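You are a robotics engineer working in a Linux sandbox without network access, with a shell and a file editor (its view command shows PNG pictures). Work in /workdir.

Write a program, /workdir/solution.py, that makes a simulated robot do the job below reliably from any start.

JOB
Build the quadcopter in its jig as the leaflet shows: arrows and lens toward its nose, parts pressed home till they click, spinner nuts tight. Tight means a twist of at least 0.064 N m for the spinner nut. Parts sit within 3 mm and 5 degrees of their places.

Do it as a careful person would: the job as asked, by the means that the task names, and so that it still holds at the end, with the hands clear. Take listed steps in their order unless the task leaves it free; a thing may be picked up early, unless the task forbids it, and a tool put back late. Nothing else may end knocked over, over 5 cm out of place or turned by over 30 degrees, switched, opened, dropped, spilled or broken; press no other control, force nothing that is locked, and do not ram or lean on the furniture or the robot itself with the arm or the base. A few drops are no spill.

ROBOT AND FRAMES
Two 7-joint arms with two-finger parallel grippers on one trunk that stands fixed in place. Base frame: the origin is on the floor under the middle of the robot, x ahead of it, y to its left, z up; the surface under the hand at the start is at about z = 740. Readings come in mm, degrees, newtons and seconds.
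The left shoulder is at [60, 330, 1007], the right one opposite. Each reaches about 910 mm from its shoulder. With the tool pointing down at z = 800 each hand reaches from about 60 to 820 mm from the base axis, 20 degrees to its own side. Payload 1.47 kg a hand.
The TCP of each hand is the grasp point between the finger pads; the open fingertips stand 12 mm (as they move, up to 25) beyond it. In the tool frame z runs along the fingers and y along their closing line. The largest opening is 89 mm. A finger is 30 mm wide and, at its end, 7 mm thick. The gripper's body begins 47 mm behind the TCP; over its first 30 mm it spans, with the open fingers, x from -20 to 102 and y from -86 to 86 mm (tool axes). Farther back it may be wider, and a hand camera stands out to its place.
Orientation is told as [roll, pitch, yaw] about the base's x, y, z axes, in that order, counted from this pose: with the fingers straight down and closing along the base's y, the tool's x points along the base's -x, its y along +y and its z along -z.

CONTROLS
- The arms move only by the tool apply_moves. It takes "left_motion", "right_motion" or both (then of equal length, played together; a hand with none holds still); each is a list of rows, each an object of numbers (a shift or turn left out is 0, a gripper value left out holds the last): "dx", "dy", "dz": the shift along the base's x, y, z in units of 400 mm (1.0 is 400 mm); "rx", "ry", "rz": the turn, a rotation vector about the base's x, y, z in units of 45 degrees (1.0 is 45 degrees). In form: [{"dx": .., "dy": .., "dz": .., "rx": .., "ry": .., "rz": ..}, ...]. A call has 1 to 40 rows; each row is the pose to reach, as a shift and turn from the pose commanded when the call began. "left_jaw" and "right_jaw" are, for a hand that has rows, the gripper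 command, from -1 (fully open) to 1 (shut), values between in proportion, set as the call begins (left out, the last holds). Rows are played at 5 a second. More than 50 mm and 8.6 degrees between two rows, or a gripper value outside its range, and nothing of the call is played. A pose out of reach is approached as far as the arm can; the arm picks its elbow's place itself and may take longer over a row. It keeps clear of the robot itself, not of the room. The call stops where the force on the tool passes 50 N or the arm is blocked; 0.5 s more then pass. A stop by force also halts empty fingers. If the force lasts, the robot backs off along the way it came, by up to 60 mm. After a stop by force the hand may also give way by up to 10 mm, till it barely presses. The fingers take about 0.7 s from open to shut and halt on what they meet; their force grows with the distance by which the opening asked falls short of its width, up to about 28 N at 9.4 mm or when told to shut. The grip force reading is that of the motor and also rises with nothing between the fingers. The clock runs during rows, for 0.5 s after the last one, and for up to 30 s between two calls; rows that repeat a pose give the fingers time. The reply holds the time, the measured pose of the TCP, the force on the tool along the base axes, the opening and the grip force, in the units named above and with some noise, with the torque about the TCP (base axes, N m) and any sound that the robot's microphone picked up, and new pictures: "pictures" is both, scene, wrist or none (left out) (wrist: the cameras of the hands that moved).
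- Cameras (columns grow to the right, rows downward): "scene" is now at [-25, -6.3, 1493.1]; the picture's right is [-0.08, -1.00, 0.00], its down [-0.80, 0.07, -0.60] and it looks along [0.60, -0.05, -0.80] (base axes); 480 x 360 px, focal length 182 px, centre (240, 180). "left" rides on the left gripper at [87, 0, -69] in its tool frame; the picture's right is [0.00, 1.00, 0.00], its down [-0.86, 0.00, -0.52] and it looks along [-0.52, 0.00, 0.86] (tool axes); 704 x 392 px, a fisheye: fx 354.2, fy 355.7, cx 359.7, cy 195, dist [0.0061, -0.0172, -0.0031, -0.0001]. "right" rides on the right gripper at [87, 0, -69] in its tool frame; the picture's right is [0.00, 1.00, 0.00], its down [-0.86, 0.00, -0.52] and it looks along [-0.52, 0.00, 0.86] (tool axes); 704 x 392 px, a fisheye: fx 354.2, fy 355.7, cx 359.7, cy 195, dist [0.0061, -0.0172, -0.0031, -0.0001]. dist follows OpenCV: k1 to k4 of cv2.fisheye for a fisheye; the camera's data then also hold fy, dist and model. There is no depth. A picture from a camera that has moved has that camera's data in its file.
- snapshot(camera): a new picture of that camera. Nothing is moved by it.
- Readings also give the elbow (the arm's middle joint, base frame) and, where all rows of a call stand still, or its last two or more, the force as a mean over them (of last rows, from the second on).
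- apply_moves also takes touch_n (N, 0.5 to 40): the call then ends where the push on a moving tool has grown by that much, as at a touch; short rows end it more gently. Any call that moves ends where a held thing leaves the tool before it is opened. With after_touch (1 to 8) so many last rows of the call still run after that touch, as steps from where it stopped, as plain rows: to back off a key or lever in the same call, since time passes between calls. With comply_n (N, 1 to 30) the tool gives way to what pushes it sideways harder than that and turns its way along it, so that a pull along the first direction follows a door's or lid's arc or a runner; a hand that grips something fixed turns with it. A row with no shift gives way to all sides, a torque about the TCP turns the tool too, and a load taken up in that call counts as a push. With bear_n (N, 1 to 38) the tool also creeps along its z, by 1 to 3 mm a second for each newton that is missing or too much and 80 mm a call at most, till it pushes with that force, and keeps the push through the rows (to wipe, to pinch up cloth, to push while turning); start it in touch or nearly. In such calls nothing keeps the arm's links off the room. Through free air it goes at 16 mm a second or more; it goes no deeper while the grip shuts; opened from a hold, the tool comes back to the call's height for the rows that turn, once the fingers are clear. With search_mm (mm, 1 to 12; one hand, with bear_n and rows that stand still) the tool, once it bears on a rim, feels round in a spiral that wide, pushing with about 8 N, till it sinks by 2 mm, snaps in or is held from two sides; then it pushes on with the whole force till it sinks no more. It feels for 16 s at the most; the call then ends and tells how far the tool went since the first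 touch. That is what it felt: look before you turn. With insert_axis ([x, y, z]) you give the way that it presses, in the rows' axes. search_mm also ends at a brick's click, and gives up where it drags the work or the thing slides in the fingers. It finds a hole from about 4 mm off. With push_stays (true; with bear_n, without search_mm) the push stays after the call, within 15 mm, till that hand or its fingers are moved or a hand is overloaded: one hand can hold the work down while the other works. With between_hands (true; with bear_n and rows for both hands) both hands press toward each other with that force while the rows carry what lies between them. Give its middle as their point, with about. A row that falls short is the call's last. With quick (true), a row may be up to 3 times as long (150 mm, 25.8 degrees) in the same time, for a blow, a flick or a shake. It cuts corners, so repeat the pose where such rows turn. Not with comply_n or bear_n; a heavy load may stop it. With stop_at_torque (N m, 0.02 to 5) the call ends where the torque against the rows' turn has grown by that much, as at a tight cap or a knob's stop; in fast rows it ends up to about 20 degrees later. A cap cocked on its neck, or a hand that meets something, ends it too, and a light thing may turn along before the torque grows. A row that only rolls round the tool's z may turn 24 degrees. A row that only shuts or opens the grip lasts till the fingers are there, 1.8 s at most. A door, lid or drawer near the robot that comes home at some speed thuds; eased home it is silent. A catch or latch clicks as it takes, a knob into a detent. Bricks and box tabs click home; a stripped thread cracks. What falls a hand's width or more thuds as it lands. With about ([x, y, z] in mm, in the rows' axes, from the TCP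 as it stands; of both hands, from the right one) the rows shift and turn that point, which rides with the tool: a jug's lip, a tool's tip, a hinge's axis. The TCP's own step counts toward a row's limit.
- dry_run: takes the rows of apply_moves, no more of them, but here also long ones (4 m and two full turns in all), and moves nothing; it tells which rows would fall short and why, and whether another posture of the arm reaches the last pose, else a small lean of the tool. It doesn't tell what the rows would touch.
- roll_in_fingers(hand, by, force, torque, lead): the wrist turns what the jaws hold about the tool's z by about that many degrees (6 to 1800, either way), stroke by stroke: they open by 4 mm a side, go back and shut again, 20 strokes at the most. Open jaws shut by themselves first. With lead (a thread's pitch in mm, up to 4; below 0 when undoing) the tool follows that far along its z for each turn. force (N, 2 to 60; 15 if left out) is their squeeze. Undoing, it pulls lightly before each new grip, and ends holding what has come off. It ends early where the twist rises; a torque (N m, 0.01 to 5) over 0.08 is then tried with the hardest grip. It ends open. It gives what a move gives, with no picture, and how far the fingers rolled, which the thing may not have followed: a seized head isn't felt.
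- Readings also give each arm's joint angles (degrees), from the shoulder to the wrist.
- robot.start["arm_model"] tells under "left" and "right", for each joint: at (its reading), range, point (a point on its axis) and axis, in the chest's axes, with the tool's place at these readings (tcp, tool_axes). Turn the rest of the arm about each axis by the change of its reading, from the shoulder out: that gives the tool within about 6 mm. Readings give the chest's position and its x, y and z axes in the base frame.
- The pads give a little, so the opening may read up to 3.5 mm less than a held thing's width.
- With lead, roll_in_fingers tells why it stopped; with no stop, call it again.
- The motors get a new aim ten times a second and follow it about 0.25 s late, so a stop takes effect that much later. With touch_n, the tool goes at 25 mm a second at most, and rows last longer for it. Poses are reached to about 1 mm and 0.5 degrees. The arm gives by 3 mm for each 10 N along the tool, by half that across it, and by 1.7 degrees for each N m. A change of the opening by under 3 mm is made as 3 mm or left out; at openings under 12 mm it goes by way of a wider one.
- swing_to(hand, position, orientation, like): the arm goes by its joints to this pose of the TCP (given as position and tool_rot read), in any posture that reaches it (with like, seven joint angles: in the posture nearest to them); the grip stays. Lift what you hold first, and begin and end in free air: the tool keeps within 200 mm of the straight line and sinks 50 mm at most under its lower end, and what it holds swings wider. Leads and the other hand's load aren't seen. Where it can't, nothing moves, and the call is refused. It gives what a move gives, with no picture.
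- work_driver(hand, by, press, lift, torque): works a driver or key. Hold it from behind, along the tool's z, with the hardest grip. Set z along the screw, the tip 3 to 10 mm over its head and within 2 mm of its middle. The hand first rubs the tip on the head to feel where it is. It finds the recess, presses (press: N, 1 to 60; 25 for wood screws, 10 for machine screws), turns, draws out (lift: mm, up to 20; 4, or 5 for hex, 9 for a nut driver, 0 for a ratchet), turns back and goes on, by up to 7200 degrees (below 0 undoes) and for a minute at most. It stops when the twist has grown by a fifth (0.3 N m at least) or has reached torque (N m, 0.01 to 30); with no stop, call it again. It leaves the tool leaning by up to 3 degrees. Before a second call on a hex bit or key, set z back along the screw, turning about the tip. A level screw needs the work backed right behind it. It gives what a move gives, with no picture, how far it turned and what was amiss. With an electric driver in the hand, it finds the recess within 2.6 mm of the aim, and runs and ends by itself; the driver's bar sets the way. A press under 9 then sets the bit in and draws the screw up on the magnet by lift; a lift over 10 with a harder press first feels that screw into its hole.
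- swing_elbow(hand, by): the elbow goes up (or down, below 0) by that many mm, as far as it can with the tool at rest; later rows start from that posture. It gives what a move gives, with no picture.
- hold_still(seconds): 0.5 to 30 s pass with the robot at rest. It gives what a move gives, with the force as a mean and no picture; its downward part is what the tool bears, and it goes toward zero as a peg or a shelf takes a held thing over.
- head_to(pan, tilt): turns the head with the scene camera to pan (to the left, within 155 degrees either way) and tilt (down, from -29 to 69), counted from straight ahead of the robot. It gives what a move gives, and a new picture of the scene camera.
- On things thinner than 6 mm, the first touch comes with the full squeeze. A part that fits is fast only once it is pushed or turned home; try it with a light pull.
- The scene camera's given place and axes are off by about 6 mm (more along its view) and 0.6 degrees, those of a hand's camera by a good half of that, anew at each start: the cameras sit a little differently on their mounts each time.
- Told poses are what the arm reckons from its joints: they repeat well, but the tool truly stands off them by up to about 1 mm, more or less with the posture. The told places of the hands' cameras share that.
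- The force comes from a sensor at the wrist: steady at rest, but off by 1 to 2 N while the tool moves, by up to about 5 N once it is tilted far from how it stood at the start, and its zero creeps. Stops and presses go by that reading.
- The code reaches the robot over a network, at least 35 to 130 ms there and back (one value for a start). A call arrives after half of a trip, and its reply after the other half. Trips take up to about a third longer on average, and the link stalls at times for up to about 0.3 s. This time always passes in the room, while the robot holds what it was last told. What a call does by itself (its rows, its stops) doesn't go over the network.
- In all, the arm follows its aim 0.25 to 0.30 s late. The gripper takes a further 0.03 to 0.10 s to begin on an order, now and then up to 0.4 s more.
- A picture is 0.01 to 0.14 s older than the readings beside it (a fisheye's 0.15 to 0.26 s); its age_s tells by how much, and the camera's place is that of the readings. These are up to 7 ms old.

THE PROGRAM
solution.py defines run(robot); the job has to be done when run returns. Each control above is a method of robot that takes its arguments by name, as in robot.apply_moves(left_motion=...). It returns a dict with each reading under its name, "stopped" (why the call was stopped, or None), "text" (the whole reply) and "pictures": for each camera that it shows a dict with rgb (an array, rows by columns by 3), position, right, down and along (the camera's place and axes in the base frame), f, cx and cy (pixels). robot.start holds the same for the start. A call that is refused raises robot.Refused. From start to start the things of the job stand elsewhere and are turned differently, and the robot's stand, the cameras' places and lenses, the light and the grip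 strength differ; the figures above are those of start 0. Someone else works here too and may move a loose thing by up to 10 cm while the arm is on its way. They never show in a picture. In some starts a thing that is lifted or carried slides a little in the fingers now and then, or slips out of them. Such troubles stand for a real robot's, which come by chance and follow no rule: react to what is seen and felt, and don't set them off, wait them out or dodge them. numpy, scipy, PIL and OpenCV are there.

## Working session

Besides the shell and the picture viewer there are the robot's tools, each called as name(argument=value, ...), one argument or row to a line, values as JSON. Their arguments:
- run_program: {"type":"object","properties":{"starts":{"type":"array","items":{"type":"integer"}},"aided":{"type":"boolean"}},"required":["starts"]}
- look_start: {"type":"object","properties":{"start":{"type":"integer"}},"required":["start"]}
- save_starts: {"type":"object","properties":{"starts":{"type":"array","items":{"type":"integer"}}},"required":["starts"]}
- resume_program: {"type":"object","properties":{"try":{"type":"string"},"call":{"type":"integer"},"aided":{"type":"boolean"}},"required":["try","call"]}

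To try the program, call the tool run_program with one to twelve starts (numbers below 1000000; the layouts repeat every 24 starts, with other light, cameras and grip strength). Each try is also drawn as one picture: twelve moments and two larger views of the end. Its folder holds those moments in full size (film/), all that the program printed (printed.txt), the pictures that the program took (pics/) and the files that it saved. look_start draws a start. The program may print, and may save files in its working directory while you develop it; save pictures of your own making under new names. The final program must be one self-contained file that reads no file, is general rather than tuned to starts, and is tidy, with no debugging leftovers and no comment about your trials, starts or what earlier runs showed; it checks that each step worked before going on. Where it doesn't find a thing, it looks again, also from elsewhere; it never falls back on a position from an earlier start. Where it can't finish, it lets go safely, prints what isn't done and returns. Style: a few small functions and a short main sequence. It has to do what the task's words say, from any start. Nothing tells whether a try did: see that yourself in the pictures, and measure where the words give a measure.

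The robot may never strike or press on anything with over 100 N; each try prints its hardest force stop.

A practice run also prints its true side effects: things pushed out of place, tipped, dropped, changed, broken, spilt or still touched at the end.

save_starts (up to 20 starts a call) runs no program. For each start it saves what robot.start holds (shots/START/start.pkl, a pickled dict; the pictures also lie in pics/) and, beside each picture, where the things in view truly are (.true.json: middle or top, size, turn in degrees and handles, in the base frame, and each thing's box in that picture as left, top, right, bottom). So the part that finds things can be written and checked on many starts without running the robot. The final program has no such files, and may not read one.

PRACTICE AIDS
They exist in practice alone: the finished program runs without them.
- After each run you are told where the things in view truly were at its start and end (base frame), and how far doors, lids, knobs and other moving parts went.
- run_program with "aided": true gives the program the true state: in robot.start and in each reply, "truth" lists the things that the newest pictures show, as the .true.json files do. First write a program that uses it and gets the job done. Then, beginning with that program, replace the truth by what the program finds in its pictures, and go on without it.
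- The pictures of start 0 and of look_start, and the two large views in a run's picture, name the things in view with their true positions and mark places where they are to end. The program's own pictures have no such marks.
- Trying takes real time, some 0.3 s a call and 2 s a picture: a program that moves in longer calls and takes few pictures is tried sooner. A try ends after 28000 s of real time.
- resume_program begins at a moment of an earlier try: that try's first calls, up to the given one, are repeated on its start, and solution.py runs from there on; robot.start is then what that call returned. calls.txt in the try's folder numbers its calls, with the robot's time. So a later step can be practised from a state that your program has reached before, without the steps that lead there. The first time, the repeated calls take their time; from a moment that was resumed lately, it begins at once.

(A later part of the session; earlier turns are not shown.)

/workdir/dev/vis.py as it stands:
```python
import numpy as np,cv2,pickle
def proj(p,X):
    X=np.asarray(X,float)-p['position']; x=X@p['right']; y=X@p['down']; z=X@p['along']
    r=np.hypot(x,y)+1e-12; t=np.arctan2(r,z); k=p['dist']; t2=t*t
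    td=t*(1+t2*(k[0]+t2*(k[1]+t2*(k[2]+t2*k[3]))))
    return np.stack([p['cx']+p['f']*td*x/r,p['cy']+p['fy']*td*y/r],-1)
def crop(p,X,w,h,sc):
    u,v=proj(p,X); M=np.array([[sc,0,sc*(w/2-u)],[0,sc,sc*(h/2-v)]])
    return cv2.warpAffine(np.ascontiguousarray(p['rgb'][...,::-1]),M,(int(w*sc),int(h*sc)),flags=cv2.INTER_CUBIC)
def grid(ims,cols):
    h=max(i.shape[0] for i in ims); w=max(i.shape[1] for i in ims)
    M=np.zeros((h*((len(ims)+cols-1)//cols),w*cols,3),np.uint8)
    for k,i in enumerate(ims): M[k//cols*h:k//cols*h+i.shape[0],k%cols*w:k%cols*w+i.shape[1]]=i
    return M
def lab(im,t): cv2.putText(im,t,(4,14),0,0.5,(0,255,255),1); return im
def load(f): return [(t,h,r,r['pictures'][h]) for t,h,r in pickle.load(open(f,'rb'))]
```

```bash
cd /workdir && cat src/40_vision.py src/50_bench.py
```

```text
# ---------------------------------------------------------------- pictures

EDGE_MAPS = len(COLOURS)
BEARINGS = 12
CHROMA = np.float32([[1, 0], [-0.5, 0.866], [-0.5, -0.866]])
WARM = np.float32([0.8, 0.6])


def ramp(value, low, high):
    return np.clip((value - low) / (high - low), 0, 1)


def blur(image, sigma):
    return cv2.GaussianBlur(image, (0, 0), sigma)


def disc(size):
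    return cv2.getStructuringElement(cv2.MORPH_ELLIPSE, (size, size))


def tint_of(rgb):
    """Colour without brightness, as two values whose angle is the hue."""
    return rgb @ CHROMA / (rgb.sum(-1, keepdims=True) + 6)


def slopes(image):
    return [cv2.Sobel(image, cv2.CV_32F, *order, scale=1 / 8) for order in ((1, 0), (0, 1))]


def table_colour(rgb, cast):
    """For each pixel, the colour that the bare table has around it."""
    small = cv2.resize(rgb, None, fx=0.25, fy=0.25, interpolation=cv2.INTER_AREA)
    tint, steep = tint_of(small / cast), np.hypot(*slopes(np.log(small.sum(2) + 20)))
    plain = np.exp(-dot(tint, tint) / 0.05 ** 2 - (steep[..., None] / 0.06) ** 2) * (small.sum(2, keepdims=True) > 120)
    layers = np.dstack([small * plain, plain]).astype(np.float32)
    layers = blur(layers, 4) + 0.1 * blur(layers, 14) + 1e-3 * np.float32([*cast * np.median(small), 1])
    return cv2.resize(layers[..., :3] / layers[..., 3:], rgb.shape[1::-1])


def colour_maps(rgb):
    """How well each pixel matches each of the colours; the picture is given as a multiple of the table's."""
    tint, level = tint_of(blur(rgb, 0.7) * 120), rgb.mean(2)
    saturation, hue = cv2.cartToPolar(tint[..., 0], tint[..., 1], angleInDegrees=True)
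    for middle, tolerance, least in HUES.values():
        match = ramp(abs((hue - middle + 180) % 360 - 180), 1.6 * tolerance, 0.6 * tolerance)
        yield match * ramp(saturation, 0.5 * least, 1.2 * least) * ramp(level, 0.08, 0.2)
    cool = -tint @ WARM
    neutral = ramp(saturation, 0.24, 0.16) * ramp(abs(tint @ (WARM[::-1] * (1, -1))), 0.07, 0.035)
    yield ramp(level, 0.55, 0.35) * ramp(saturation * level, 0.11, 0.06)
    yield neutral * ramp(cool, 0.01, 0.06)
    yield neutral * ramp(cool + 0.12 * np.maximum(level - 1, 0), 0, 0.05) * ramp(level, 0.4, 0.55)
    yield from [neutral * ramp(cool + 0.08 * abs(level - 0.9), 0, 0.04) * ramp(level, 0.3, 0.5)] * 2


def edge_maps(rgb):
    """How strong an edge each pixel has, for each bearing of its normal."""
    gx, gy = slopes(np.dstack([np.log(rgb.mean(2) + 15), 2.5 * tint_of(blur(rgb, 0.7) + 8)]))
    xx, xy, yy = (blur(dot(a, b)[..., 0], 0.8) for a, b in ((gx, gx), (gx, gy), (gy, gy)))
    for a in np.arange(BEARINGS) * 2 * np.pi / BEARINGS:
        energy = np.maximum((xx - yy) * float(np.cos(a)) + 2 * xy * float(np.sin(a)) - 0.5 * (xx + yy), 0) * 2
        yield np.sqrt(energy) / (np.sqrt(xx + yy) + 0.035)


class View:
    """A picture of a hand camera, with the means to compare it with shapes."""

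    def __init__(self, hand, picture, opening):
        self.hand, self.picture, self.opening = hand, picture, opening
        self.told = camera_pose(picture)
        self.size = np.array(picture["rgb"].shape[1::-1])
        self.rgb = blur(picture["rgb"].astype(np.float32), 0.65)
        self.clear = np.zeros(self.size[::-1], np.uint8)
        cv2.circle(self.clear, (int(picture["cx"]), int(picture["cy"])), 345, 1, -1)
        self.clear[[0, -1]] = 0
        fingers = [box(*spans) for spans in gripper_boxes(opening)[:-2]]
        self.clear = self.masked([(self.told @ inverse(hand.lens), corners) for corners in fingers])

    @property
    def camera(self):
        return self.told @ self.hand.mount

    @cached_property
    def maps(self):
        layers = chain(colour_maps(self.rgb / table_colour(self.rgb, self.hand.cast)), edge_maps(self.rgb))
        return np.array([(255 * layer).astype(np.uint8) for layer in layers]) * self.clear

    @cached_property
    def plain(self):
        """The pixels that are smooth and of the table's colour."""
        tint = tint_of(blur(self.rgb, 1.2) / self.hand.cast)
        return (dot(tint, tint)[..., 0] < 0.09 ** 2) & (tint @ WARM > -0.035) & (self.maps[EDGE_MAPS:].max(0) < 110)

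    def masked(self, bodies):
        """The mask of usable pixels, less those that show these bodies, each given as a pose and its corners."""
        mask = self.clear.copy()
        for pose, corners in bodies:
            cv2.fillConvexPoly(mask, cv2.convexHull(self.pixels(pose, corners).round().astype(np.int32)), 0)
        return np.minimum(self.clear, cv2.erode(mask | (1 - self.clear), np.ones((5, 5), np.uint8)))

    def without(self, things):
        """This view, blind where it shows one of the things."""
        view = copy(self)
        view.clear = self.masked([(thing.pose, solid.corners) for thing in things for solid in thing.shape.solids])
        view.maps, view.plain = self.maps * view.clear, self.plain
        return view

    def bare(self):
        """The pixels that belong to a wide stretch of bare table."""
        stretches = ndimage.label(cv2.erode(self.plain * self.clear, disc(9)))[0]
        wide = (np.bincount(stretches.ravel())[stretches] > 6000) & (stretches > 0)
        return cv2.dilate(wide.astype(np.uint8), disc(11))

    def pixels(self, pose, points):
        """Where the points of a thing at this pose lie in the picture."""
        lens = self.picture
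        x, y, z = np.moveaxis(carry(inverse(self.camera) @ pose, points), -1, 0)
        off = np.hypot(x, y) + 1e-9
        a = np.minimum(np.arctan2(off, z), 1.4)
        scale = a * np.polyval([*lens["dist"][::-1], 1], a * a) / off
        return np.stack([lens["cx"] + lens["f"] * scale * x, lens["cy"] + lens["fy"] * scale * y], -1)

    def eye(self, pose):
        return (inverse(pose) @ self.camera)[:3, 3]

    def range_to(self, points):
        return np.linalg.norm(points - self.camera[:3, 3], axis=-1)

    def sample(self, layers, pixels, index=()):
        u, v = np.moveaxis(np.clip(pixels + 0.5, 0, self.size - 1).astype(int), -1, 0)
        return layers[(*index, v, u)]

    def shows(self, pose, points):
        return self.sample(self.clear, self.pixels(pose, points)) > 0

    def outline(self, shape, pose):
        """The edges to expect: points, pixels, outward normals, colours, and whether the colour ends there."""
        rows = shape.outline(self.eye(pose))
        shown = self.shows(pose, rows[0])
        points, tangents, inward, colours, ends = (column[shown] for column in rows)
        pixels = self.pixels(pose, points)
        normals = unit(self.pixels(pose, points + 0.1 * tangents) - pixels)[:, ::-1] * (1, -1)
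        normals *= np.where(dot(normals, self.pixels(pose, points + 0.1 * inward) - pixels) > 0, -1, 1)
        return points, pixels, normals, colours, ends

    def template(self, shape, pose):
        """What to expect of a shape here: pixels, the map to read at each and its weight; and the share that shows."""
        _, pixels, normals, colours, ends = self.outline(shape, pose)
        points, paint = shape.faces(self.eye(pose))
        shown = self.shows(pose, points)
        if shown.sum() < 5 or ends.sum() < 5:
            return np.zeros((0, 2)), np.zeros(0, int), np.zeros(0), 0
        skin, paint = self.pixels(pose, points[shown]), paint[shown]
        share = np.bincount(paint)[paint] ** -0.5
        rows = [(pixels, edge_map(normals), (1 + ends) / (1 + ends).sum() / 2), (skin, paint, share / share.sum() / 2),
                (pixels[ends] + 3.5 * normals[ends], colours[ends], np.full(ends.sum(), -0.3 / ends.sum()))]
        ribs = skin[paint == COLOURS.index("ribbed")]
        if len(ribs):
            axis = np.diff(self.pixels(pose, [(0, 0, 0), (0, 0, 1)]), axis=0).repeat(len(ribs), 0)
            rows += [(ribs, edge_map(normal), np.full(len(ribs), weight / len(skin)))
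                     for normal, weight in ((axis[:, ::-1] * (1, -1), 0.4), (axis, -0.4))]
        return *(np.concatenate(column) for column in zip(*rows)), shown.mean()

    def edges(self, shape, pose, reach):
        """For points of the outline, the likeliest edge within reach: points, pixels found, normals and weights."""
        points, pixels, normals, colours, ends = self.outline(shape, pose)
        if len(points) < 8:
            return points, pixels, normals, np.zeros(len(points))
        offsets = np.arange(-2 * reach - 2, 2 * reach + 2.1, 0.5)
        line = pixels[:, None] + normals[:, None] * offsets[:, None]
        strip = sum(cv2.remap(self.rgb, np.float32(line + normals[:, None, ::-1] * (side, -side)), None,
                              cv2.INTER_CUBIC, borderMode=cv2.BORDER_REPLICATE) for side in (-1.3, 0, 1.3)) / 3
        step = np.linalg.norm((strip[:, 2:] - strip[:, :-2]) @ np.c_[np.full(3, 0.33), 0.8 * CHROMA], axis=2)
        step /= strip.mean((1, 2))[:, None] + 15
        before, here, after, line, offsets = step[:, :-2], step[:, 1:-1], step[:, 2:], line[:, 2:-2], offsets[2:-2]
        inner, outer = (self.sample(self.maps, line + side * normals[:, None], [colours[:, None]]) / 255 for side in (-2.2, 2.2))
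        merit = (here >= before) * (here > after) * here / (here + 0.05) * (0.25 + 0.75 * inner)
        merit *= np.where(ends[:, None], 1 - 0.6 * outer, 0.2 + 0.5 * outer) * self.sample(self.clear, line)
        best = np.arange(len(points)), (merit * np.exp(-(offsets / reach) ** 2 / 2)).argmax(1)
        finer = 0.25 * np.clip((before - after) / (before - 2 * here + after - 1e-6), -1, 1)[best]
        spacing = min(1, 150 / self.range_to(carry(pose, shape.middle)))
        return points, line[best] + normals * finer[:, None], normals, merit[best] * spacing


def edge_map(normals):
    return EDGE_MAPS + np.round(np.arctan2(normals[:, 1], normals[:, 0]) * BEARINGS / np.pi).astype(int) % BEARINGS


def nearest(views, point, count=3):
    """The views that show this point best."""
    merit = lambda view: view.shows(LEVEL, point + box(20, 20, 10)).mean() / view.range_to(point)
    return [view for view in sorted(views, key=merit, reverse=True)[:count] if merit(view)]


# ---------------------------------------------------------------- fitting shapes to pictures

ON_TABLE = (6, 6, 1e-3, 1e-3, 1e-3, 12)
ANYHOW = (6, 6, 3, 6, 6, 12)


def likeness(views, shape, pose, offsets=np.zeros((1, 3))):
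    """How well the views agree with the shape at this pose, for each offset of it: about 0 to 1."""
    middle = carry(pose, shape.middle)
    total, weight, closest = np.zeros(len(offsets)), 0, min([view.range_to(middle) for view in views], default=1)
    for view in views:
        pixels, layers, weights, share = view.template(shape, pose)
        share *= (closest / view.range_to(middle)) ** 2
        moved = view.pixels(LEVEL, middle + offsets) - view.pixels(LEVEL, middle)
        total += share * (view.sample(view.maps, pixels + moved[:, None], [layers]) @ weights) / 255
        weight += share
    return total / max(weight, 0.3)


def scan(views, shape, poses, reach, axes=np.eye(3)[:2]):
    """For each pose, the best place for the shape within reach along two axes: (likeness, pose), best first."""
    line = np.linspace(-reach, reach, 2 * int(min(8, np.ceil(reach / 1.2))) + 1)
    offsets = np.array(list(product(line, line))) @ axes
    scores = [likeness(views, shape, pose, offsets) for pose in poses]
    return ranked((score.max(), shift(*offsets[score.argmax()]) @ pose) for score, pose in zip(scores, poses))


def ranked(fits):
    return sorted(fits, key=lambda fit: -fit[0])


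def adjust(views, shape, place, spread, reaches=(4, 2.5, 1.5, 1, 1), starts=None):
    """The values for which place(values) best lays the shape's outline on edges; each stays within about its spread."""
    spread = np.array(spread, float)
    values = np.zeros(len(spread))
    for reach in reaches:
        found = [view.edges(shape, pose, reach) for view, pose in zip(views, starts or [place(values)] * len(views))]
        starts, weights = None, np.concatenate([rows[3] for rows in found])

        def misses(trial):
            pose = place(trial)
            return np.concatenate([dot(view.pixels(pose, points) - pixels, normals)[:, 0]
                                   for view, (points, pixels, normals, _) in zip(views, found)])

        miss = misses(values)
        slope = np.column_stack([(misses(values + 1e-3 * step) - miss) / 1e-3 for step in np.diag(spread)])
        change = np.zeros(len(spread))
        for width in (4 * reach, reach, 0.6 * reach, 0.6 * reach):
            trust = weights / (1 + ((miss + slope @ change) / width) ** 2) / max(1, reach) ** 2
            change = -np.linalg.solve(slope.T * trust @ slope + np.eye(len(spread)), slope.T * trust @ miss + values / spread)
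        values = values + change * spread
    return values


def nudge(pose, pivot, values, axes=LEVEL):
    """The pose shifted by the first three values and turned about a point of its own by the last three, in these axes."""
    about, basis = carry(pose, pivot), axes[:3, :3]
    return shift(*about + basis @ values[:3]) @ turn(*basis @ values[3:6]) @ shift(*-about) @ pose


def refine(views, shape, pose, spread=ON_TABLE, axes=LEVEL):
    place = lambda values: nudge(pose, shape.middle, values, axes)
    return place(adjust(views, shape, place, spread))


def best_fit(views, shape, poses, reach, spread=ON_TABLE):
    """The pose near one of these that agrees best with the views, as (likeness, pose)."""
    fits = []
    for _, rough in scan(views, shape, poses, reach)[:3] if views else []:
        near = scan(views, shape, [nudge(rough, shape.middle, (0, 0, 0, 0, 0, a)) for a in (-4, 0, 4)], 2.4)[0][1]
        fits += [(likeness(views, shape, pose)[0], pose) for pose in [refine(views, shape, near, spread)]]
    return ranked(fits + [(0, poses[0])])[0]


# ---------------------------------------------------------------- finding things on the table

PITCH = 3.0
GROUND = np.dstack(np.meshgrid(np.arange(270, 1000, PITCH), np.arange(-660, 600, PITCH), [TABLE], indexing="ij"))


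class Thing:
    """Something whose shape and pose are known."""

    def __init__(self, shape, pose, kind=None):
        self.shape, self.pose, self.kind = shape, pose, kind
        self.views, self.seat, self.tumbled = [], None, False

    @property
    def middle(self):
        return carry(self.pose, self.shape.middle)

    @property
    def points(self):
        return carry(self.pose, self.shape.surface)


def patches(views, colour, height, size):
    """The points at this height where the views show a patch of this colour and size, the clearest first."""
    points, total, weight = GROUND + height * UP, 0, 1e-3
    for view in views:
        pixels = view.pixels(LEVEL, points)
        trust = view.sample(view.clear, pixels) * (300 / view.range_to(points)) ** 4
        total, weight = total + trust * view.sample(view.maps[COLOURS.index(colour)], pixels) / 255, weight + trust
    contrast = blur(total / weight, size / PITCH) - blur(total / weight, 2.2 * size / PITCH)
    peaks = (contrast == ndimage.maximum_filter(contrast, int(2 * size / PITCH) + 5)) & (contrast > 0.2 * contrast.max())
    return points[peaks][np.argsort(-contrast[peaks])]


def lying_about(shape, point, rests, twins=ONE_WAY):
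    """Poses in which a shape may rest with its first body at this point, at all headings."""
    poses = []
    for tilt, height in rests:
        x, y, _ = point - carry(tilt, shape.solids[0].middle)
        pose = shift(x, y, TABLE + height - carry(tilt, shape.corners)[:, 2].min()) @ tilt
        circle = 360 / len(twins) if abs(tilt[2, 2]) > 0.9 else 360
        poses += [nudge(pose, shape.solids[0].middle, (0, 0, 0, 0, 0, a))
                  for a in np.arange(0, circle, np.clip(500 / shape.radius, 6, 15))]
    return poses


def find_frame(views):
    """The likeliest place of the frame, as (likeness, pose)."""
    return ranked([best_fit(nearest(views, point, 2), FRAME, lying_about(FRAME, point, [(UPRIGHT, 23)]), 24)
                   for point in patches(views, "grey", 28, 28)[:3]] + [(0, None)])[0]


def find_rack(views, frame):
    """The likeliest place of the propellers' rack, which lies along the frame, as (likeness, pose)."""
    about = [shift(*point - frame[:3, 3]) @ frame for point in patches(views, "wood", 0, 35)[:2]]
    trials = [shift(x) @ turn(z=a) for x in range(-120, 121, 30) for a in (-5, 0, 5)]
    return ranked([best_fit(nearest(views, pose[:3, 3], 4), RACK, [pose @ trial for trial in trials], 16)
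                   for pose in about] + [(0, None)])[0]


def calibrate(views, frames):
    """Corrects how each camera sits on its hand, so that all views agree on the frame; returns the frame's pose."""
    hands = list(frames)
    views = [view for view in views if view.shows(frames[view.hand], FRAME.corners).mean() > 0.5]
    starts = [best_fit([view], FRAME, [frames[view.hand]], 12, ANYHOW)[1] for view in views]

    def place(values):
        for hand, mount in zip(hands, values[6:].reshape(-1, 6)):
            hand.mount = shift(*mount[:3]) @ turn(*mount[3:])
        return nudge(frames[hands[0]], FRAME.middle, values)

    spread = [10, 10, 0.3, 0.05, 0.05, 3] + [5, 5, 5, 0.5, 0.5, 0.5] * len(hands)
    return place(adjust(views, FRAME, place, spread, (3, 2, 1.5, 1, 1, 1), starts))


def skyline(views):
    """The top of whatever stands on each spot of the table: the height from which bare table shows past it."""
    tops, bare = GROUND[::2, ::2].reshape(-1, 3).copy(), [view.bare() for view in views]
    rising = np.sum([view.shows(LEVEL, tops) for view in views], 0) > 0
    for _ in range(28):
        above = tops[rising] + 5 * UP
        rising[rising] = ~np.any([view.sample(mask, view.pixels(LEVEL, above)) for view, mask in zip(views, bare)], 0)
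        tops[rising] += 10 * UP
    return tops[tops[:, 2] > TABLE]


def gap(points, others):
    """For each point, how far it is from the nearest of the others, seen from above."""
    return cKDTree(others[:, :2]).query(points[..., :2])[0] if len(others) else np.full(points.shape[:-1], 1e3)


def resting_fit(views, kind, point, tumbled, reach):
    """The pose of a part that lies about this point, as (likeness, pose)."""
    rests = kind.supplied + [(tilt, 0) for tilt in kind.tumbled if tumbled]
    poses = lying_about(kind.shape, point, rests, kind.twins)
    return best_fit(nearest(views, point), kind.shape, poses, reach, ANYHOW if kind.supplied is ON_RACK else ON_TABLE)


def openness(views, point, radius):
    """The share of bare table round about this point."""
    ring = point + rod(radius, -12, -12)
    seen = [view.sample(view.plain, view.pixels(LEVEL, ring))[view.shows(LEVEL, ring)] for view in nearest(views, point)]
    return np.concatenate(seen + [[0]]).mean()


def candidates(views, kind, tumbled):
    """The places where a part of this kind may lie, as (likeness, pose), the likeliest first."""
    body = kind.shape.solids[0]
    spots = patches(views, body.colour, 12, np.clip(0.55 * body.radius, 6, 20))
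    if body.colour not in HUES:
        spots = [spot for spot in spots[:120] if openness(views, spot, kind.shape.radius + 14) > 0.62]
    reach = np.clip(kind.shape.radius / 2, 7, 20)
    return ranked(resting_fit(views, kind, spot, tumbled, reach) for spot in spots[:6 if body.colour in HUES else 12])
```

```bash
cd /workdir && cat src/60_plan.py src/70_work.py dev/env.py dev/u4.py dev/u1.py
```

```text
# ---------------------------------------------------------------- planning

CORNER = np.array([-100, -800])
SPARE_OPENING = 9


def lattice(spans, pitch):
    """Points all over the surface of a box."""
    points = np.array(list(product(*[np.linspace(a, b, int((b - a) / pitch) + 2) for a, b in spans])))
    return points[(np.isclose(points, points.min(0)) | np.isclose(points, points.max(0))).any(1)]


@cache
def gripper_points(opening, shut):
    """Points on the fingers, and points on the rest of the gripper."""
    boxes = gripper_boxes(opening, shut)
    return np.vstack([lattice(spans, 6.5) for spans in boxes[:4]]), np.vstack([lattice(spans, 18) for spans in boxes[4:]])


class Terrain:
    """How high things stand over each spot of the table, taken with a narrow and with a wide margin round them."""

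    def __init__(self, bodies, tops):
        heights = np.full((1300, 1600), TABLE, np.float32)
        heights[self.cells(tops)] = tops[:, 2]
        heights = cv2.dilate(heights, np.ones((7, 7), np.uint8))
        drawn = np.zeros_like(heights)
        for corners in sorted(bodies, key=lambda corners: corners[:, 2].max()):
            cv2.fillConvexPoly(drawn, cv2.convexHull(np.column_stack(self.cells(corners)[::-1])), corners[:, 2].max())
        heights = np.maximum(heights, drawn)
        self.narrow, self.wide = cv2.dilate(heights, disc(5)), cv2.dilate(heights, np.ones((19, 19), np.uint8))

    @staticmethod
    def cells(points):
        return tuple(np.clip(points[..., k] - CORNER[k] + 0.5, 0, end).astype(np.int32) for k, end in enumerate((1299, 1599)))

    def headroom(self, heights, poses, points):
        """For each pose, how far the points that ride with it stay above everything."""
        placed = points @ poses[:, :3, :3].transpose(0, 2, 1) + poses[:, None, :3, 3]
        return (placed[..., 2] - heights[self.cells(placed)]).min(1, initial=np.inf)

    def cost(self, side, poses, width):
        """How awkward it is to grip or let go something this wide at each tool pose; infinite where it can't be done."""
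        costs = strain(side, poses)
        fingers, body = gripper_points(width + SPARE_OPENING, width)
        for heights, points, least, price in ((self.wide, body, 6, np.inf), (self.narrow, fingers, 0.45, np.inf),
                                              (self.wide, fingers, 0.45, 0.5)):
            open_still = np.flatnonzero(np.isfinite(costs))
            costs[open_still[self.headroom(heights, poses[open_still], points) < least]] += price
        return costs


@cache
def grips(name):
    """The ways to hold a kind of part: tool poses in its axes, widths, the corners of the fingertips, and costs."""
    kind, rows = KINDS[name], []
    tilts = sorted({*range(-180, 180, 10), *range(-25, 26, 10)})
    for rank, (axis, corners) in enumerate(kind.pinches.items()):
        width, middle = np.ptp(corners[:, "xyz".index(axis)]), corners.mean(0)
        face = lattice(zip(corners.min(0), corners.max(0)), 4)
        closing = {"y": LEVEL, "x": turn(z=90), "z": turn(x=90)}[axis]
        for tilt, side in product(tilts, TWO_WAYS if len(kind.twins) == 1 else ONE_WAY):
            toward = shift(*middle) @ closing @ side @ turn(y=tilt) @ DOWN
            x, _, z = carry(inverse(toward), face).T
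            for across, depth in product((0, -5, 5, -10, 10), (-4, -2, 0, 1, 2, 3, 4, 5, 7, 9)):
                within = np.clip(np.minimum(15 - abs(x - across), depth - z), 0, 4) / 4
                if within.max() > 0.7 and within.mean() > 0.15:
                    tips = toward @ shift(across, 0, depth)
                    rows.append((tips @ shift(z=-fingertips(width)), width, carry(tips, box(30.6, width + SPARE_OPENING + 14, 0)),
                                 0.3 * rank + 2 * (1 - within.mean()) ** 2 + (across / 14) ** 2))
    return [np.array(column) for column in zip(*rows)]


def leaning_costs(pose, kind, most):
    """For each grip on a part at this pose, the cost of its lean; infinite if too steep or lower than the part."""
    tools, _, tips, _ = grips(kind.name)
    leans = lean(pose @ tools)
    free = carry(pose, tips)[..., 2].min(1) > carry(pose, kind.shape.corners)[:, 2].min() + 0.45
    return np.where(free & (leans < most + 1), (leans / most) ** 2, np.inf)


Move = namedtuple("Move", "cost hand start grip width end")


def plan_move(hand, terrain, part, ends, most_lean, extra=0.0):
    """The best way for a hand to take a part to one of these poses, which all have the same tilt; or None."""
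    tools, widths, _, costs = grips(part.kind.name)
    starts = np.array([part.pose @ twin for twin in part.kind.twins])
    costs = costs + leaning_costs(ends[0], part.kind, most_lean) + [leaning_costs(start, part.kind, 65) for start in starts]
    which, grip = np.nonzero(np.isfinite(costs))
    costs = costs[which, grip] + strain(hand.side, starts[which] @ tools[grip])
    order = np.argsort(costs)[:np.isfinite(costs).sum()]
    tried, moves = set(), []
    for batch in np.array_split(order, len(order) // 250 + 1):
        for width in set(widths[grip[batch]]):
            some = batch[widths[grip[batch]] == width]
            costs[some] += terrain.cost(hand.side, starts[which[some]] @ tools[grip[some]], width)
        for k in batch[np.argsort(costs[batch])]:
            if np.isfinite(costs[k]) and grip[k] not in tried and len(moves) < 12:
                tried.add(grip[k])
                there = terrain.cost(hand.side, ends @ tools[grip[k]], widths[grip[k]]) + extra
                if np.isfinite(there.min()):
                    moves.append(Move(costs[k] + there.min(), hand, starts[which[k]], tools[grip[k]], widths[grip[k]],
                                      ends[there.argmin()]))
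        if moves or len(tried) > 400:
            break
    return cheapest(moves)


def cheapest(moves):
    return min(filter(None, moves), key=lambda move: move.cost, default=None)


def plan_route(hand, terrain, goal, load):
    """Three runs of tool poses that lead up, across and down to the goal, clear of everything."""
    side, ends = hand.side, np.array([polar(hand.side, pose) for pose in (hand.aim, goal)])
    points = np.vstack([*gripper_points(10 * np.ceil(hand.opening / 10), 0), load])
    least = min(2, *terrain.headroom(terrain.narrow, np.array([hand.aim, goal]), points)) - 1
    for height, radius in sorted(product(range(-190, 90, 25), range(880, 380, -50)), key=lambda way: way[0] - way[1] / 2):
        high = np.clip(ends, [-360, 0, height, -360, -360, -360], [360, radius, 360, 360, 360, 360])
        up, across, down = [np.array([from_polar(side, *values) for values in np.linspace(a, b, count)])
                            for a, b, count in ((ends[0], high[0], 8), (*high, 30), (high[1], ends[1], 8))]
        if (np.isfinite(strain(side, across)).all() and terrain.headroom(terrain.wide, across, points).min() > 25
                and terrain.headroom(terrain.narrow, np.vstack([up, down]), points).min() > least):
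            return up, across, down
    raise Setback(f"no clear way was found for the {side} hand")


def follow(hand, up, across, down):
    """Takes a route. Its long run goes by the joints, in short swings, which keeps the elbow up."""
    if distance(up[0], up[-1]) > 3:
        hand.move(up[-1])
    angles, last = joint_angles(hand.side, across)[0] / [45, 25, 25, 25, 30, 30, 100], 0
    for k in range(1, len(across)):
        if k == len(across) - 1 or abs(angles[k + 1] - angles[last]).max() > 1:
            hand.swing(across[k])
            last = k
    if distance(down[0], down[-1]) > 0.1:
        hand.move(down[-1])


def viewpoints(hand, point, ranges=(215, 270), rolls=(0, 35, -35, 70, -70, 110, -110)):
    """Tool poses from which the hand's camera looks straight at a point, the better ones first."""
    poses = []
    for span, roll, tilt in product(ranges, rolls, (20, 31, 10, 42, 55)):
        pose = from_polar(hand.side, heading(point - SHOULDERS[hand.side]), 0, 0, 0, -tilt, roll)
        poses.append(shift(*point - carry(pose @ hand.lens, span * UP)) @ pose)
    return np.array(poses)


def stances(hand, point, depth, leans):
    """Tool poses whose axis runs through a point this far beyond the TCP, leaning away from the shoulder."""
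    bearing = heading(point - SHOULDERS[hand.side])
    return np.array([shift(*point) @ turn(z=bearing) @ turn(y=-tilt) @ turn(z=roll) @ OUTWARD @ shift(z=-depth)
                     for tilt, roll in product(leans, range(-150, 151, 15))])


# ---------------------------------------------------------------- the bench

SURE = 0.4
SURVEYS = [((480, 330), (770, 330), (770, 70), (480, 70)), ((400, 200), (620, 300), (700, 180), (620, 20))]


class Bench:
    """The two hands, and what is known of the table."""

    def __init__(self, robot):
        self.hands = [Hand(robot, side) for side in SHOULDERS]
        self.frame = self.rack = None
        self.parts, self.views, self.clutter = [], [], np.zeros((0, 3))
        self.bounds = box((0, 1000), 900, 0)

    @property
    def fixtures(self):
        return [self.frame, Thing(JIG, self.frame.pose), self.rack]

    def others(self, part):
        return [other for other in self.parts if other is not part]

    def place_frame(self, pose):
        self.frame = Thing(FRAME, pose)
        for part in self.parts:
            if part.seat is not None:
                part.pose = pose @ part.seat

    def terrain(self, hand, but=None, more=()):
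        """What is in a hand's way: the things on the table, the other hand at home, and all beyond the kit's area."""
        bodies = [carry(thing.pose, solid.corners) for thing in (*self.fixtures, *self.others(but), *more)
                  for solid in thing.shape.solids]
        (_, right, _), (back, left, _) = self.bounds.min(0), self.bounds.max(0)
        idle = next(other.home for other in self.hands if other is not hand)
        bodies += [box((back, 2000), 2000, 4000), box(4000, (left, 1000), 4000), box(4000, (-1000, right), 4000),
                   box((-400, 110), 190, 2000) + idle[:3, 3]]
        return Terrain(bodies, self.clutter)

    def travel(self, hand, goal, part=None, hold=None):
        """Takes a hand to the goal, with the part that it holds, once the other hand is out of the way."""
        for other in self.hands:
            if other is not hand and distance(other.pose, other.home) > 30:
                follow(other, *plan_route(other, self.terrain(other), other.home, np.zeros((0, 3))))
        load = carry(hold, part.shape.surface[::4]) if part else np.zeros((0, 3))
        follow(hand, *plan_route(hand, self.terrain(hand, part), goal, load))

    def nearest_first(self, point):
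        return sorted(self.hands, key=lambda hand: np.linalg.norm(point - SHOULDERS[hand.side]))

    def gaze(self, point, hands=None, **choices):
        """A close view of a point, as a list that is empty if no hand can get one."""
        for hand in hands or self.nearest_first(point):
            poses, terrain = viewpoints(hand, point, **choices), self.terrain(hand)
            room = terrain.headroom(terrain.wide, poses, np.vstack(gripper_points(FULL_OPENING, 0)))
            for pose in poses[(strain(hand.side, poses) < 0.7) & (room > 25)][:1]:
                self.travel(hand, pose)
                return [hand.look()]
        return []

    def survey(self, spots):
        """Views of the whole table from high above. Each hand starts and ends at home."""
        views = []
        for hand in self.hands:
            hand.grip(FULL_OPENING)
            pictures = []
            for x, y in spots:
                hand.swing(viewpoints(hand, np.array([x, y * np.sign(hand.home[1, 3]), TABLE]), [380], [0])[1])
                pictures.append(hand.picture())
            hand.swing(hand.home)
            colours = np.vstack([picture["rgb"][20:240:4, 100:600:4] for picture in pictures]) + 1.0
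            hand.cast = np.median(colours / colours.mean(2, keepdims=True), (0, 1)).astype(np.float32)
            views += [View(hand, picture, hand.opening) for picture in pictures]
        return views

    def go_home(self):
        for hand in self.hands:
            if distance(hand.pose, hand.home) > 30:
                self.travel(hand, hand.home)

    def map_table(self, frames):
        """Sets the cameras right on the frame, and maps the rack and whatever else stands about."""
        self.place_frame(calibrate(self.views, frames))
        self.views = [View(view.hand, view.picture, view.opening) for view in self.views]
        score, pose = find_rack([view.without(self.fixtures[:2]) for view in self.views], self.frame.pose)
        if score < SURE:
            raise Setback("the propellers' rack was not found")
        self.rack, self.clutter = Thing(RACK, pose), skyline(self.views)
        self.claim(*self.fixtures)

    def claim(self, *things):
        """Takes known things off the map of unknown ones."""
        self.clutter = self.clutter[gap(self.clutter, np.vstack([thing.points for thing in things])) > 13]

    def get_bearings(self):
        for hand in self.hands:
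            hand.swing(raised(hand.home, 50))
        for spots in SURVEYS:
            self.views += self.survey(spots)
            fits = {hand: find_frame([view for view in self.views if view.hand is hand]) for hand in self.hands}
            if all(score > 0.3 for score, _ in fits.values()):
                break
        else:
            raise Setback("the frame was not found")
        self.map_table({hand: pose for hand, (_, pose) in fits.items()})
        for hand, rolls in product(self.hands, ((-85, -60, -30), (85, 60, 30))):
            self.views += self.gaze(self.frame.middle, [hand], rolls=rolls)
        self.map_table(dict.fromkeys(self.hands, self.frame.pose))

    def seen_apart(self, views, part):
        """The views, blind to the other parts and to the fixtures that the part does not lie on."""
        fixtures = self.fixtures[:1 if part.tumbled else 2 if part.kind.supplied is ON_RACK else 3]
        return [view.without(fixtures + self.others(part)) for view in views]

    def search(self, part):
        """Looks for a part in the views at hand and checks the likeliest places from close by; tells if it is found."""
        kind = part.kind
        for score, pose in candidates(self.seen_apart(self.views, part), kind, part.tumbled)[:3]:
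            point = carry(pose, kind.shape.solids[0].middle)
            if score > 0.7 * SURE:
                if all(view.range_to(point) > 255 for view in nearest(self.views, point, 1)):
                    self.views += self.gaze(point)
                views = nearest(self.views, point)
                score, pose = resting_fit(self.seen_apart(views, part), kind, point, part.tumbled, 6)
                if score > SURE:
                    part.pose, part.views = pose, views[:2]
                    self.claim(part)
                    return True
        return False

    def find(self, part):
        """Finds a part, looking again and from elsewhere if need be."""
        for spots in (None, *SURVEYS):
            if spots:
                self.go_home()
                self.views = self.survey(spots)
            if self.search(part):
                return
        raise Setback(f"the {part.kind.name} was not found")

    def take_stock(self):
        """Finds every part of the kit, those with a colour of their own first."""
        for name, _ in sorted(SEATS, key=lambda seat: KINDS[seat[0]].shape.solids[0].colour not in HUES):
            part = Thing(KINDS[name].shape, None, KINDS[name])
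            self.find(part)
            self.parts.append(part)
        area = np.vstack([thing.middle + box(200, 200, 0) for thing in self.parts])
        self.bounds, self.views = np.vstack([area, box((0, 0), 900, 0), self.frame.middle + box(500, 0, 0)]), []

    def confirm(self, part, view):
        """Corrects the pose of a part by a new view of it, or finds it anew; tells whether it lay as expected."""
        views, shape, expected = self.seen_apart([view, *part.views], part), part.shape, part.pose
        spread = (3, 3, 1, 2, 2, 6) if part.kind.supplied is ON_RACK else ON_TABLE
        score, pose = best_fit(views[:1], shape, [expected], 4, spread)
        if score > SURE and score > resting_fit(views[:1], part.kind, carry(pose, shape.solids[0].middle), part.tumbled, 4)[0] - 0.07:
            part.pose, part.views = refine(views, shape, pose, spread), [view, *part.views[:1]]
            return distance(part.pose, expected) < 3 and twist(part.pose, expected) < 8
        self.recover(part)
        return False

    def recover(self, part):
        """Finds a part that is not where it was."""
        self.views = self.gaze(part.middle * (1, 1, 0) + TABLE * UP, ranges=(300, 250))
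        self.find(part)
        self.views = []

    def free_spots(self, part, hand, seat):
        """Bare spots of the table in front of the robot, handy for this hand and for the one nearest the seat."""
        spots = np.array(list(product(range(350, 560, 20), range(-340, 341, 20), [TABLE])))
        taken = np.vstack([self.clutter, *[thing.points for thing in self.fixtures + self.others(part)]])
        room = gap(spots, taken) - part.shape.radius
        reach = [np.linalg.norm(spots - SHOULDERS[one.side], axis=1) for one in (hand, self.nearest_first(seat[:3, 3])[0])]
        costs = sum(((span - 500) / 130) ** 2 for span in reach) + (np.clip(70 - room, 0, None) / 35) ** 2
        costs += np.linalg.norm(spots - part.middle, axis=1) / 500 + (np.clip(430 - spots[:, 0], 0, None) / 90) ** 2
        chosen = []
        for k in np.argsort(costs):
            if room[k] > 25 and len(chosen) < 5 and all(np.linalg.norm(spots[k] - spots[j]) > 70 for j in chosen):
                chosen.append(k)
        return spots[chosen], costs[chosen]

    def plan_fitting(self, part, seat):
        """The best move that takes a part straight to its seat, or None."""
        ends = np.array([self.frame.pose @ seat @ twin for twin in part.kind.twins])
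        most_lean = 65 if part.kind.name == "antenna" else 20
        return cheapest(plan_move(hand, self.terrain(hand, part), part, ends, most_lean) for hand in self.hands)

    def plan_staging(self, part, seat, more=()):
        """The best move that sets a part down at a free spot, as nearly upright as it can be got; or None."""
        kind, seat = part.kind, self.frame.pose @ seat
        rests = [tilt for tilt, _ in kind.supplied] + kind.tumbled
        for tilt in sorted({tilt.tobytes(): tilt for tilt in rests}.values(), key=lambda tilt: -tilt[2, 2]):
            moves = []
            for hand in self.nearest_first(part.middle):
                rest, (spots, costs) = lying_about(kind.shape, np.zeros(3), [(tilt, 0)])[0], self.free_spots(part, hand, seat)
                ends = np.array([shift(x, y) @ turn(z=a) @ rest for x, y, _ in spots for a in range(0, 360, 20)])
                askew = [min(twist(end @ twin, seat) for twin in kind.twins[::len(kind.twins) // 4 or 1]) for end in ends]
                moves.append(plan_move(hand, self.terrain(hand, part, more), part, ends, 70,
                                       0.5 * costs.repeat(18) + np.array(askew) / 180))
            if any(moves):
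                return cheapest(moves)
        return None
import sys,glob,time,pickle,json,os; sys.path.insert(0,'/workdir/dev')
os.environ['OPENBLAS_NUM_THREADS']='1'
for f in sorted(glob.glob('/workdir/src/*.py')): exec(compile(open(f).read(),f,'exec'))
cv2.setNumThreads(1)
from vis import grid,lab,load
from data import pics,picture
np.set_printoptions(precision=2,suppress=True,linewidth=200,legacy='1.25')
class FakeHand:
    def __init__(s,side,mount=None): s.side=side; s.mount=np.eye(4) if mount is None else mount; s.lens=shift(86.7,0,-68.8)@turn(y=-31.14)@turn(z=90); s.cast=None; s.opening=89
def castof(P):
    A=np.array([p['rgb'][20:240:4,100:600:4] for p in P]).reshape(-1,3).astype('f')+1; return np.median(A/A.mean(1,keepdims=True),0)
def m6(M): return np.r_[M[:3,3],turn_between(np.eye(4),M)]
def draw(v,items,centre=None,w=120,h=120,sc=2,text=''):
    u,vv=v.pixels(np.eye(4),np.array(centre,float)) if centre is not None else (352,196)
    if centre is None: w,h=704,392
    M=np.array([[sc,0,sc*(w/2-u)],[0,sc,sc*(h/2-vv)]])
    im=cv2.warpAffine(np.ascontiguousarray(v.picture['rgb'][...,::-1]),M,(int(w*sc),int(h*sc)),flags=cv2.INTER_CUBIC)
    im=np.clip(im.astype('f')*max(1,210/max(30,np.percentile(im,99))),0,255).astype('u1')
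    for sh,pose in items:
        for q in v.outline(sh,pose)[1]@M[:,:2].T+M[:,2]: cv2.circle(im,(int(q[0]*16),int(q[1]*16)),10,(255,255,0),-1,cv2.LINE_AA,4)
    return lab(im,text)
def truths(n): return json.load(open(f'/workdir/shots/{n%24}/pics/000_scene.true.json'))['things']
exec(open('/workdir/dev/env.py').read())
def world(n):
    b=Bench.__new__(Bench); b.hands=[FakeHand(s) for s in SHOULDERS]
    for h in b.hands: h.home=from_polar(h.side,0,290,0,0,0,0); h.aim=h.pose=h.home
    fr,rk,sky,parts=pickle.load(open(f'dev/world_{n}.pkl','rb'))
    b.parts=[Thing(KINDS[k].shape,p,KINDS[k]) for k,p in parts]; b.frame=Thing(FRAME,fr); b.rack=Thing(RACK,fr@shift(-4,205)); b.clutter=sky; b.claim(*b.fixtures,*b.parts)
    area = np.vstack([thing.middle + box(200, 200, 0) for thing in b.parts]); b.bounds=np.vstack([area, box((0, 0), 900, 0), b.frame.middle + box(500, 0, 0)])
    return b
def desc(m,p):
    return f"{m.hand.side[0]}{lean(m.start@m.grip):.0f}>{lean(m.end@m.grip):.0f}w{m.width:.0f}c{m.cost:.1f}"
for n in map(int,sys.argv[1:]):
    b=world(n); t0=time.time(); line=f'{n}:'
    for step in LEAFLET:
        free=list(step)
        for part in sorted([p for p in b.parts if p.kind.name in [a for a,_ in step]],key=lambda p:-round(p.middle[2])):
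            c=[k for k,(a,s) in enumerate(free) if a==part.kind.name]
            if not c: continue
            seat=free.pop(min(c,key=lambda k:distance(b.frame.pose@free[k][1],part.pose)))[1]; line+=f' {part.kind.name[:3]}:'
            for k in range(3):
                m=b.plan_fitting(part,seat); fit=m is not None
                m=m or b.plan_staging(part,seat)
                if m is None: line+=f'NONE{part.middle.round()}'; break
                line+=desc(m,part)+('' if fit else f'/{np.degrees(np.arccos(m.end[2,2])):.0f},')
                try:
                    h=m.hand; h.opening=m.width+9; h.aim=h.home; plan_route(h,b.terrain(h),m.start@m.grip@shift(z=-45),np.zeros((0,3)))
                    h.opening=m.width; h.aim=raised(m.start@m.grip,30); plan_route(h,b.terrain(h,part),raised(m.end@m.grip,part.kind.entry+10),carry(inverse(m.grip),part.shape.surface[::4]))
                except Setback: line+='NOROUTE'
                part.pose=m.end
                if fit: break
            part.seat=seat; part.pose=b.frame.pose@seat
    print(line,round(time.time()-t0),flush=True)
exec(open('/workdir/dev/env.py').read())
for n in map(int,sys.argv[1:]):
    t0=time.time(); P=pics(f'016_start{n}'); H={s:FakeHand(s) for s in('left','right')}
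    for s,h in H.items(): h.cast=castof([p for t,p,f in P if t==s]).astype('f')
    V=[View(H[s],p,89) for s,p,f in P]
    F={h:find_frame([v for v in V if v.hand is h])[1] for h in H.values()}
    fr=calibrate(V,F); V=[View(H[s],p,89) for s,p,f in P]
    things=[Thing(FRAME,fr),Thing(JIG,fr)]
    s,rk=find_rack([v.without(things) for v in V],fr); rack=Thing(RACK,rk)
    sky=skyline(V); sky=sky[gap(sky,np.vstack([t.points for t in things+[rack]]))>12]; tall=sky[sky[:,2]>TABLE+70]
    line=f'{n}: rack {s:.2f} {m6(inverse(fr)@rk)[[0,1,5]].round()} '; T=truths(n)
    for name in ['deck','battery','speed controller','flight controller','receiver','antenna','motor','pink propeller','green propeller','camera','puck','nut']:
        kind=KINDS[name]; need=sum(a==name for a,_ in SEATS); line+=f' {name[:4]} '
        for rnd in range(2):
            if need<=0: break
            W=[v.without(things+([] if 'prop' in name else [rack])) for v in V]; Cn=candidates(W,kind,False)
            for s,p in Cn[:need+2]:
                W=[v.without(things) for v in nearest(V,p[:3,3])]; s=likeness(W,kind.shape,p)[0]; th=Thing(kind.shape,p,kind)
                ok=min([np.linalg.norm(np.array(t['centre'])-th.middle) for t in T if name in t['name']],default=-1)
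                line+='' if s<0.1 else f"{'' if need>0 else '/'}{int(s*100)}{'?' if ok<0 else '' if ok<4 else '~' if ok<9 else 'x'},"
                if need<=0: break
                if s>0.35: things.append(th); need-=1
    print(line,round(time.time()-t0))
    pickle.dump((fr,rk,sky,[(t.kind.name,t.pose) for t in things[2:]]),open(f'/workdir/dev/world_{n}.pkl','wb'))
```

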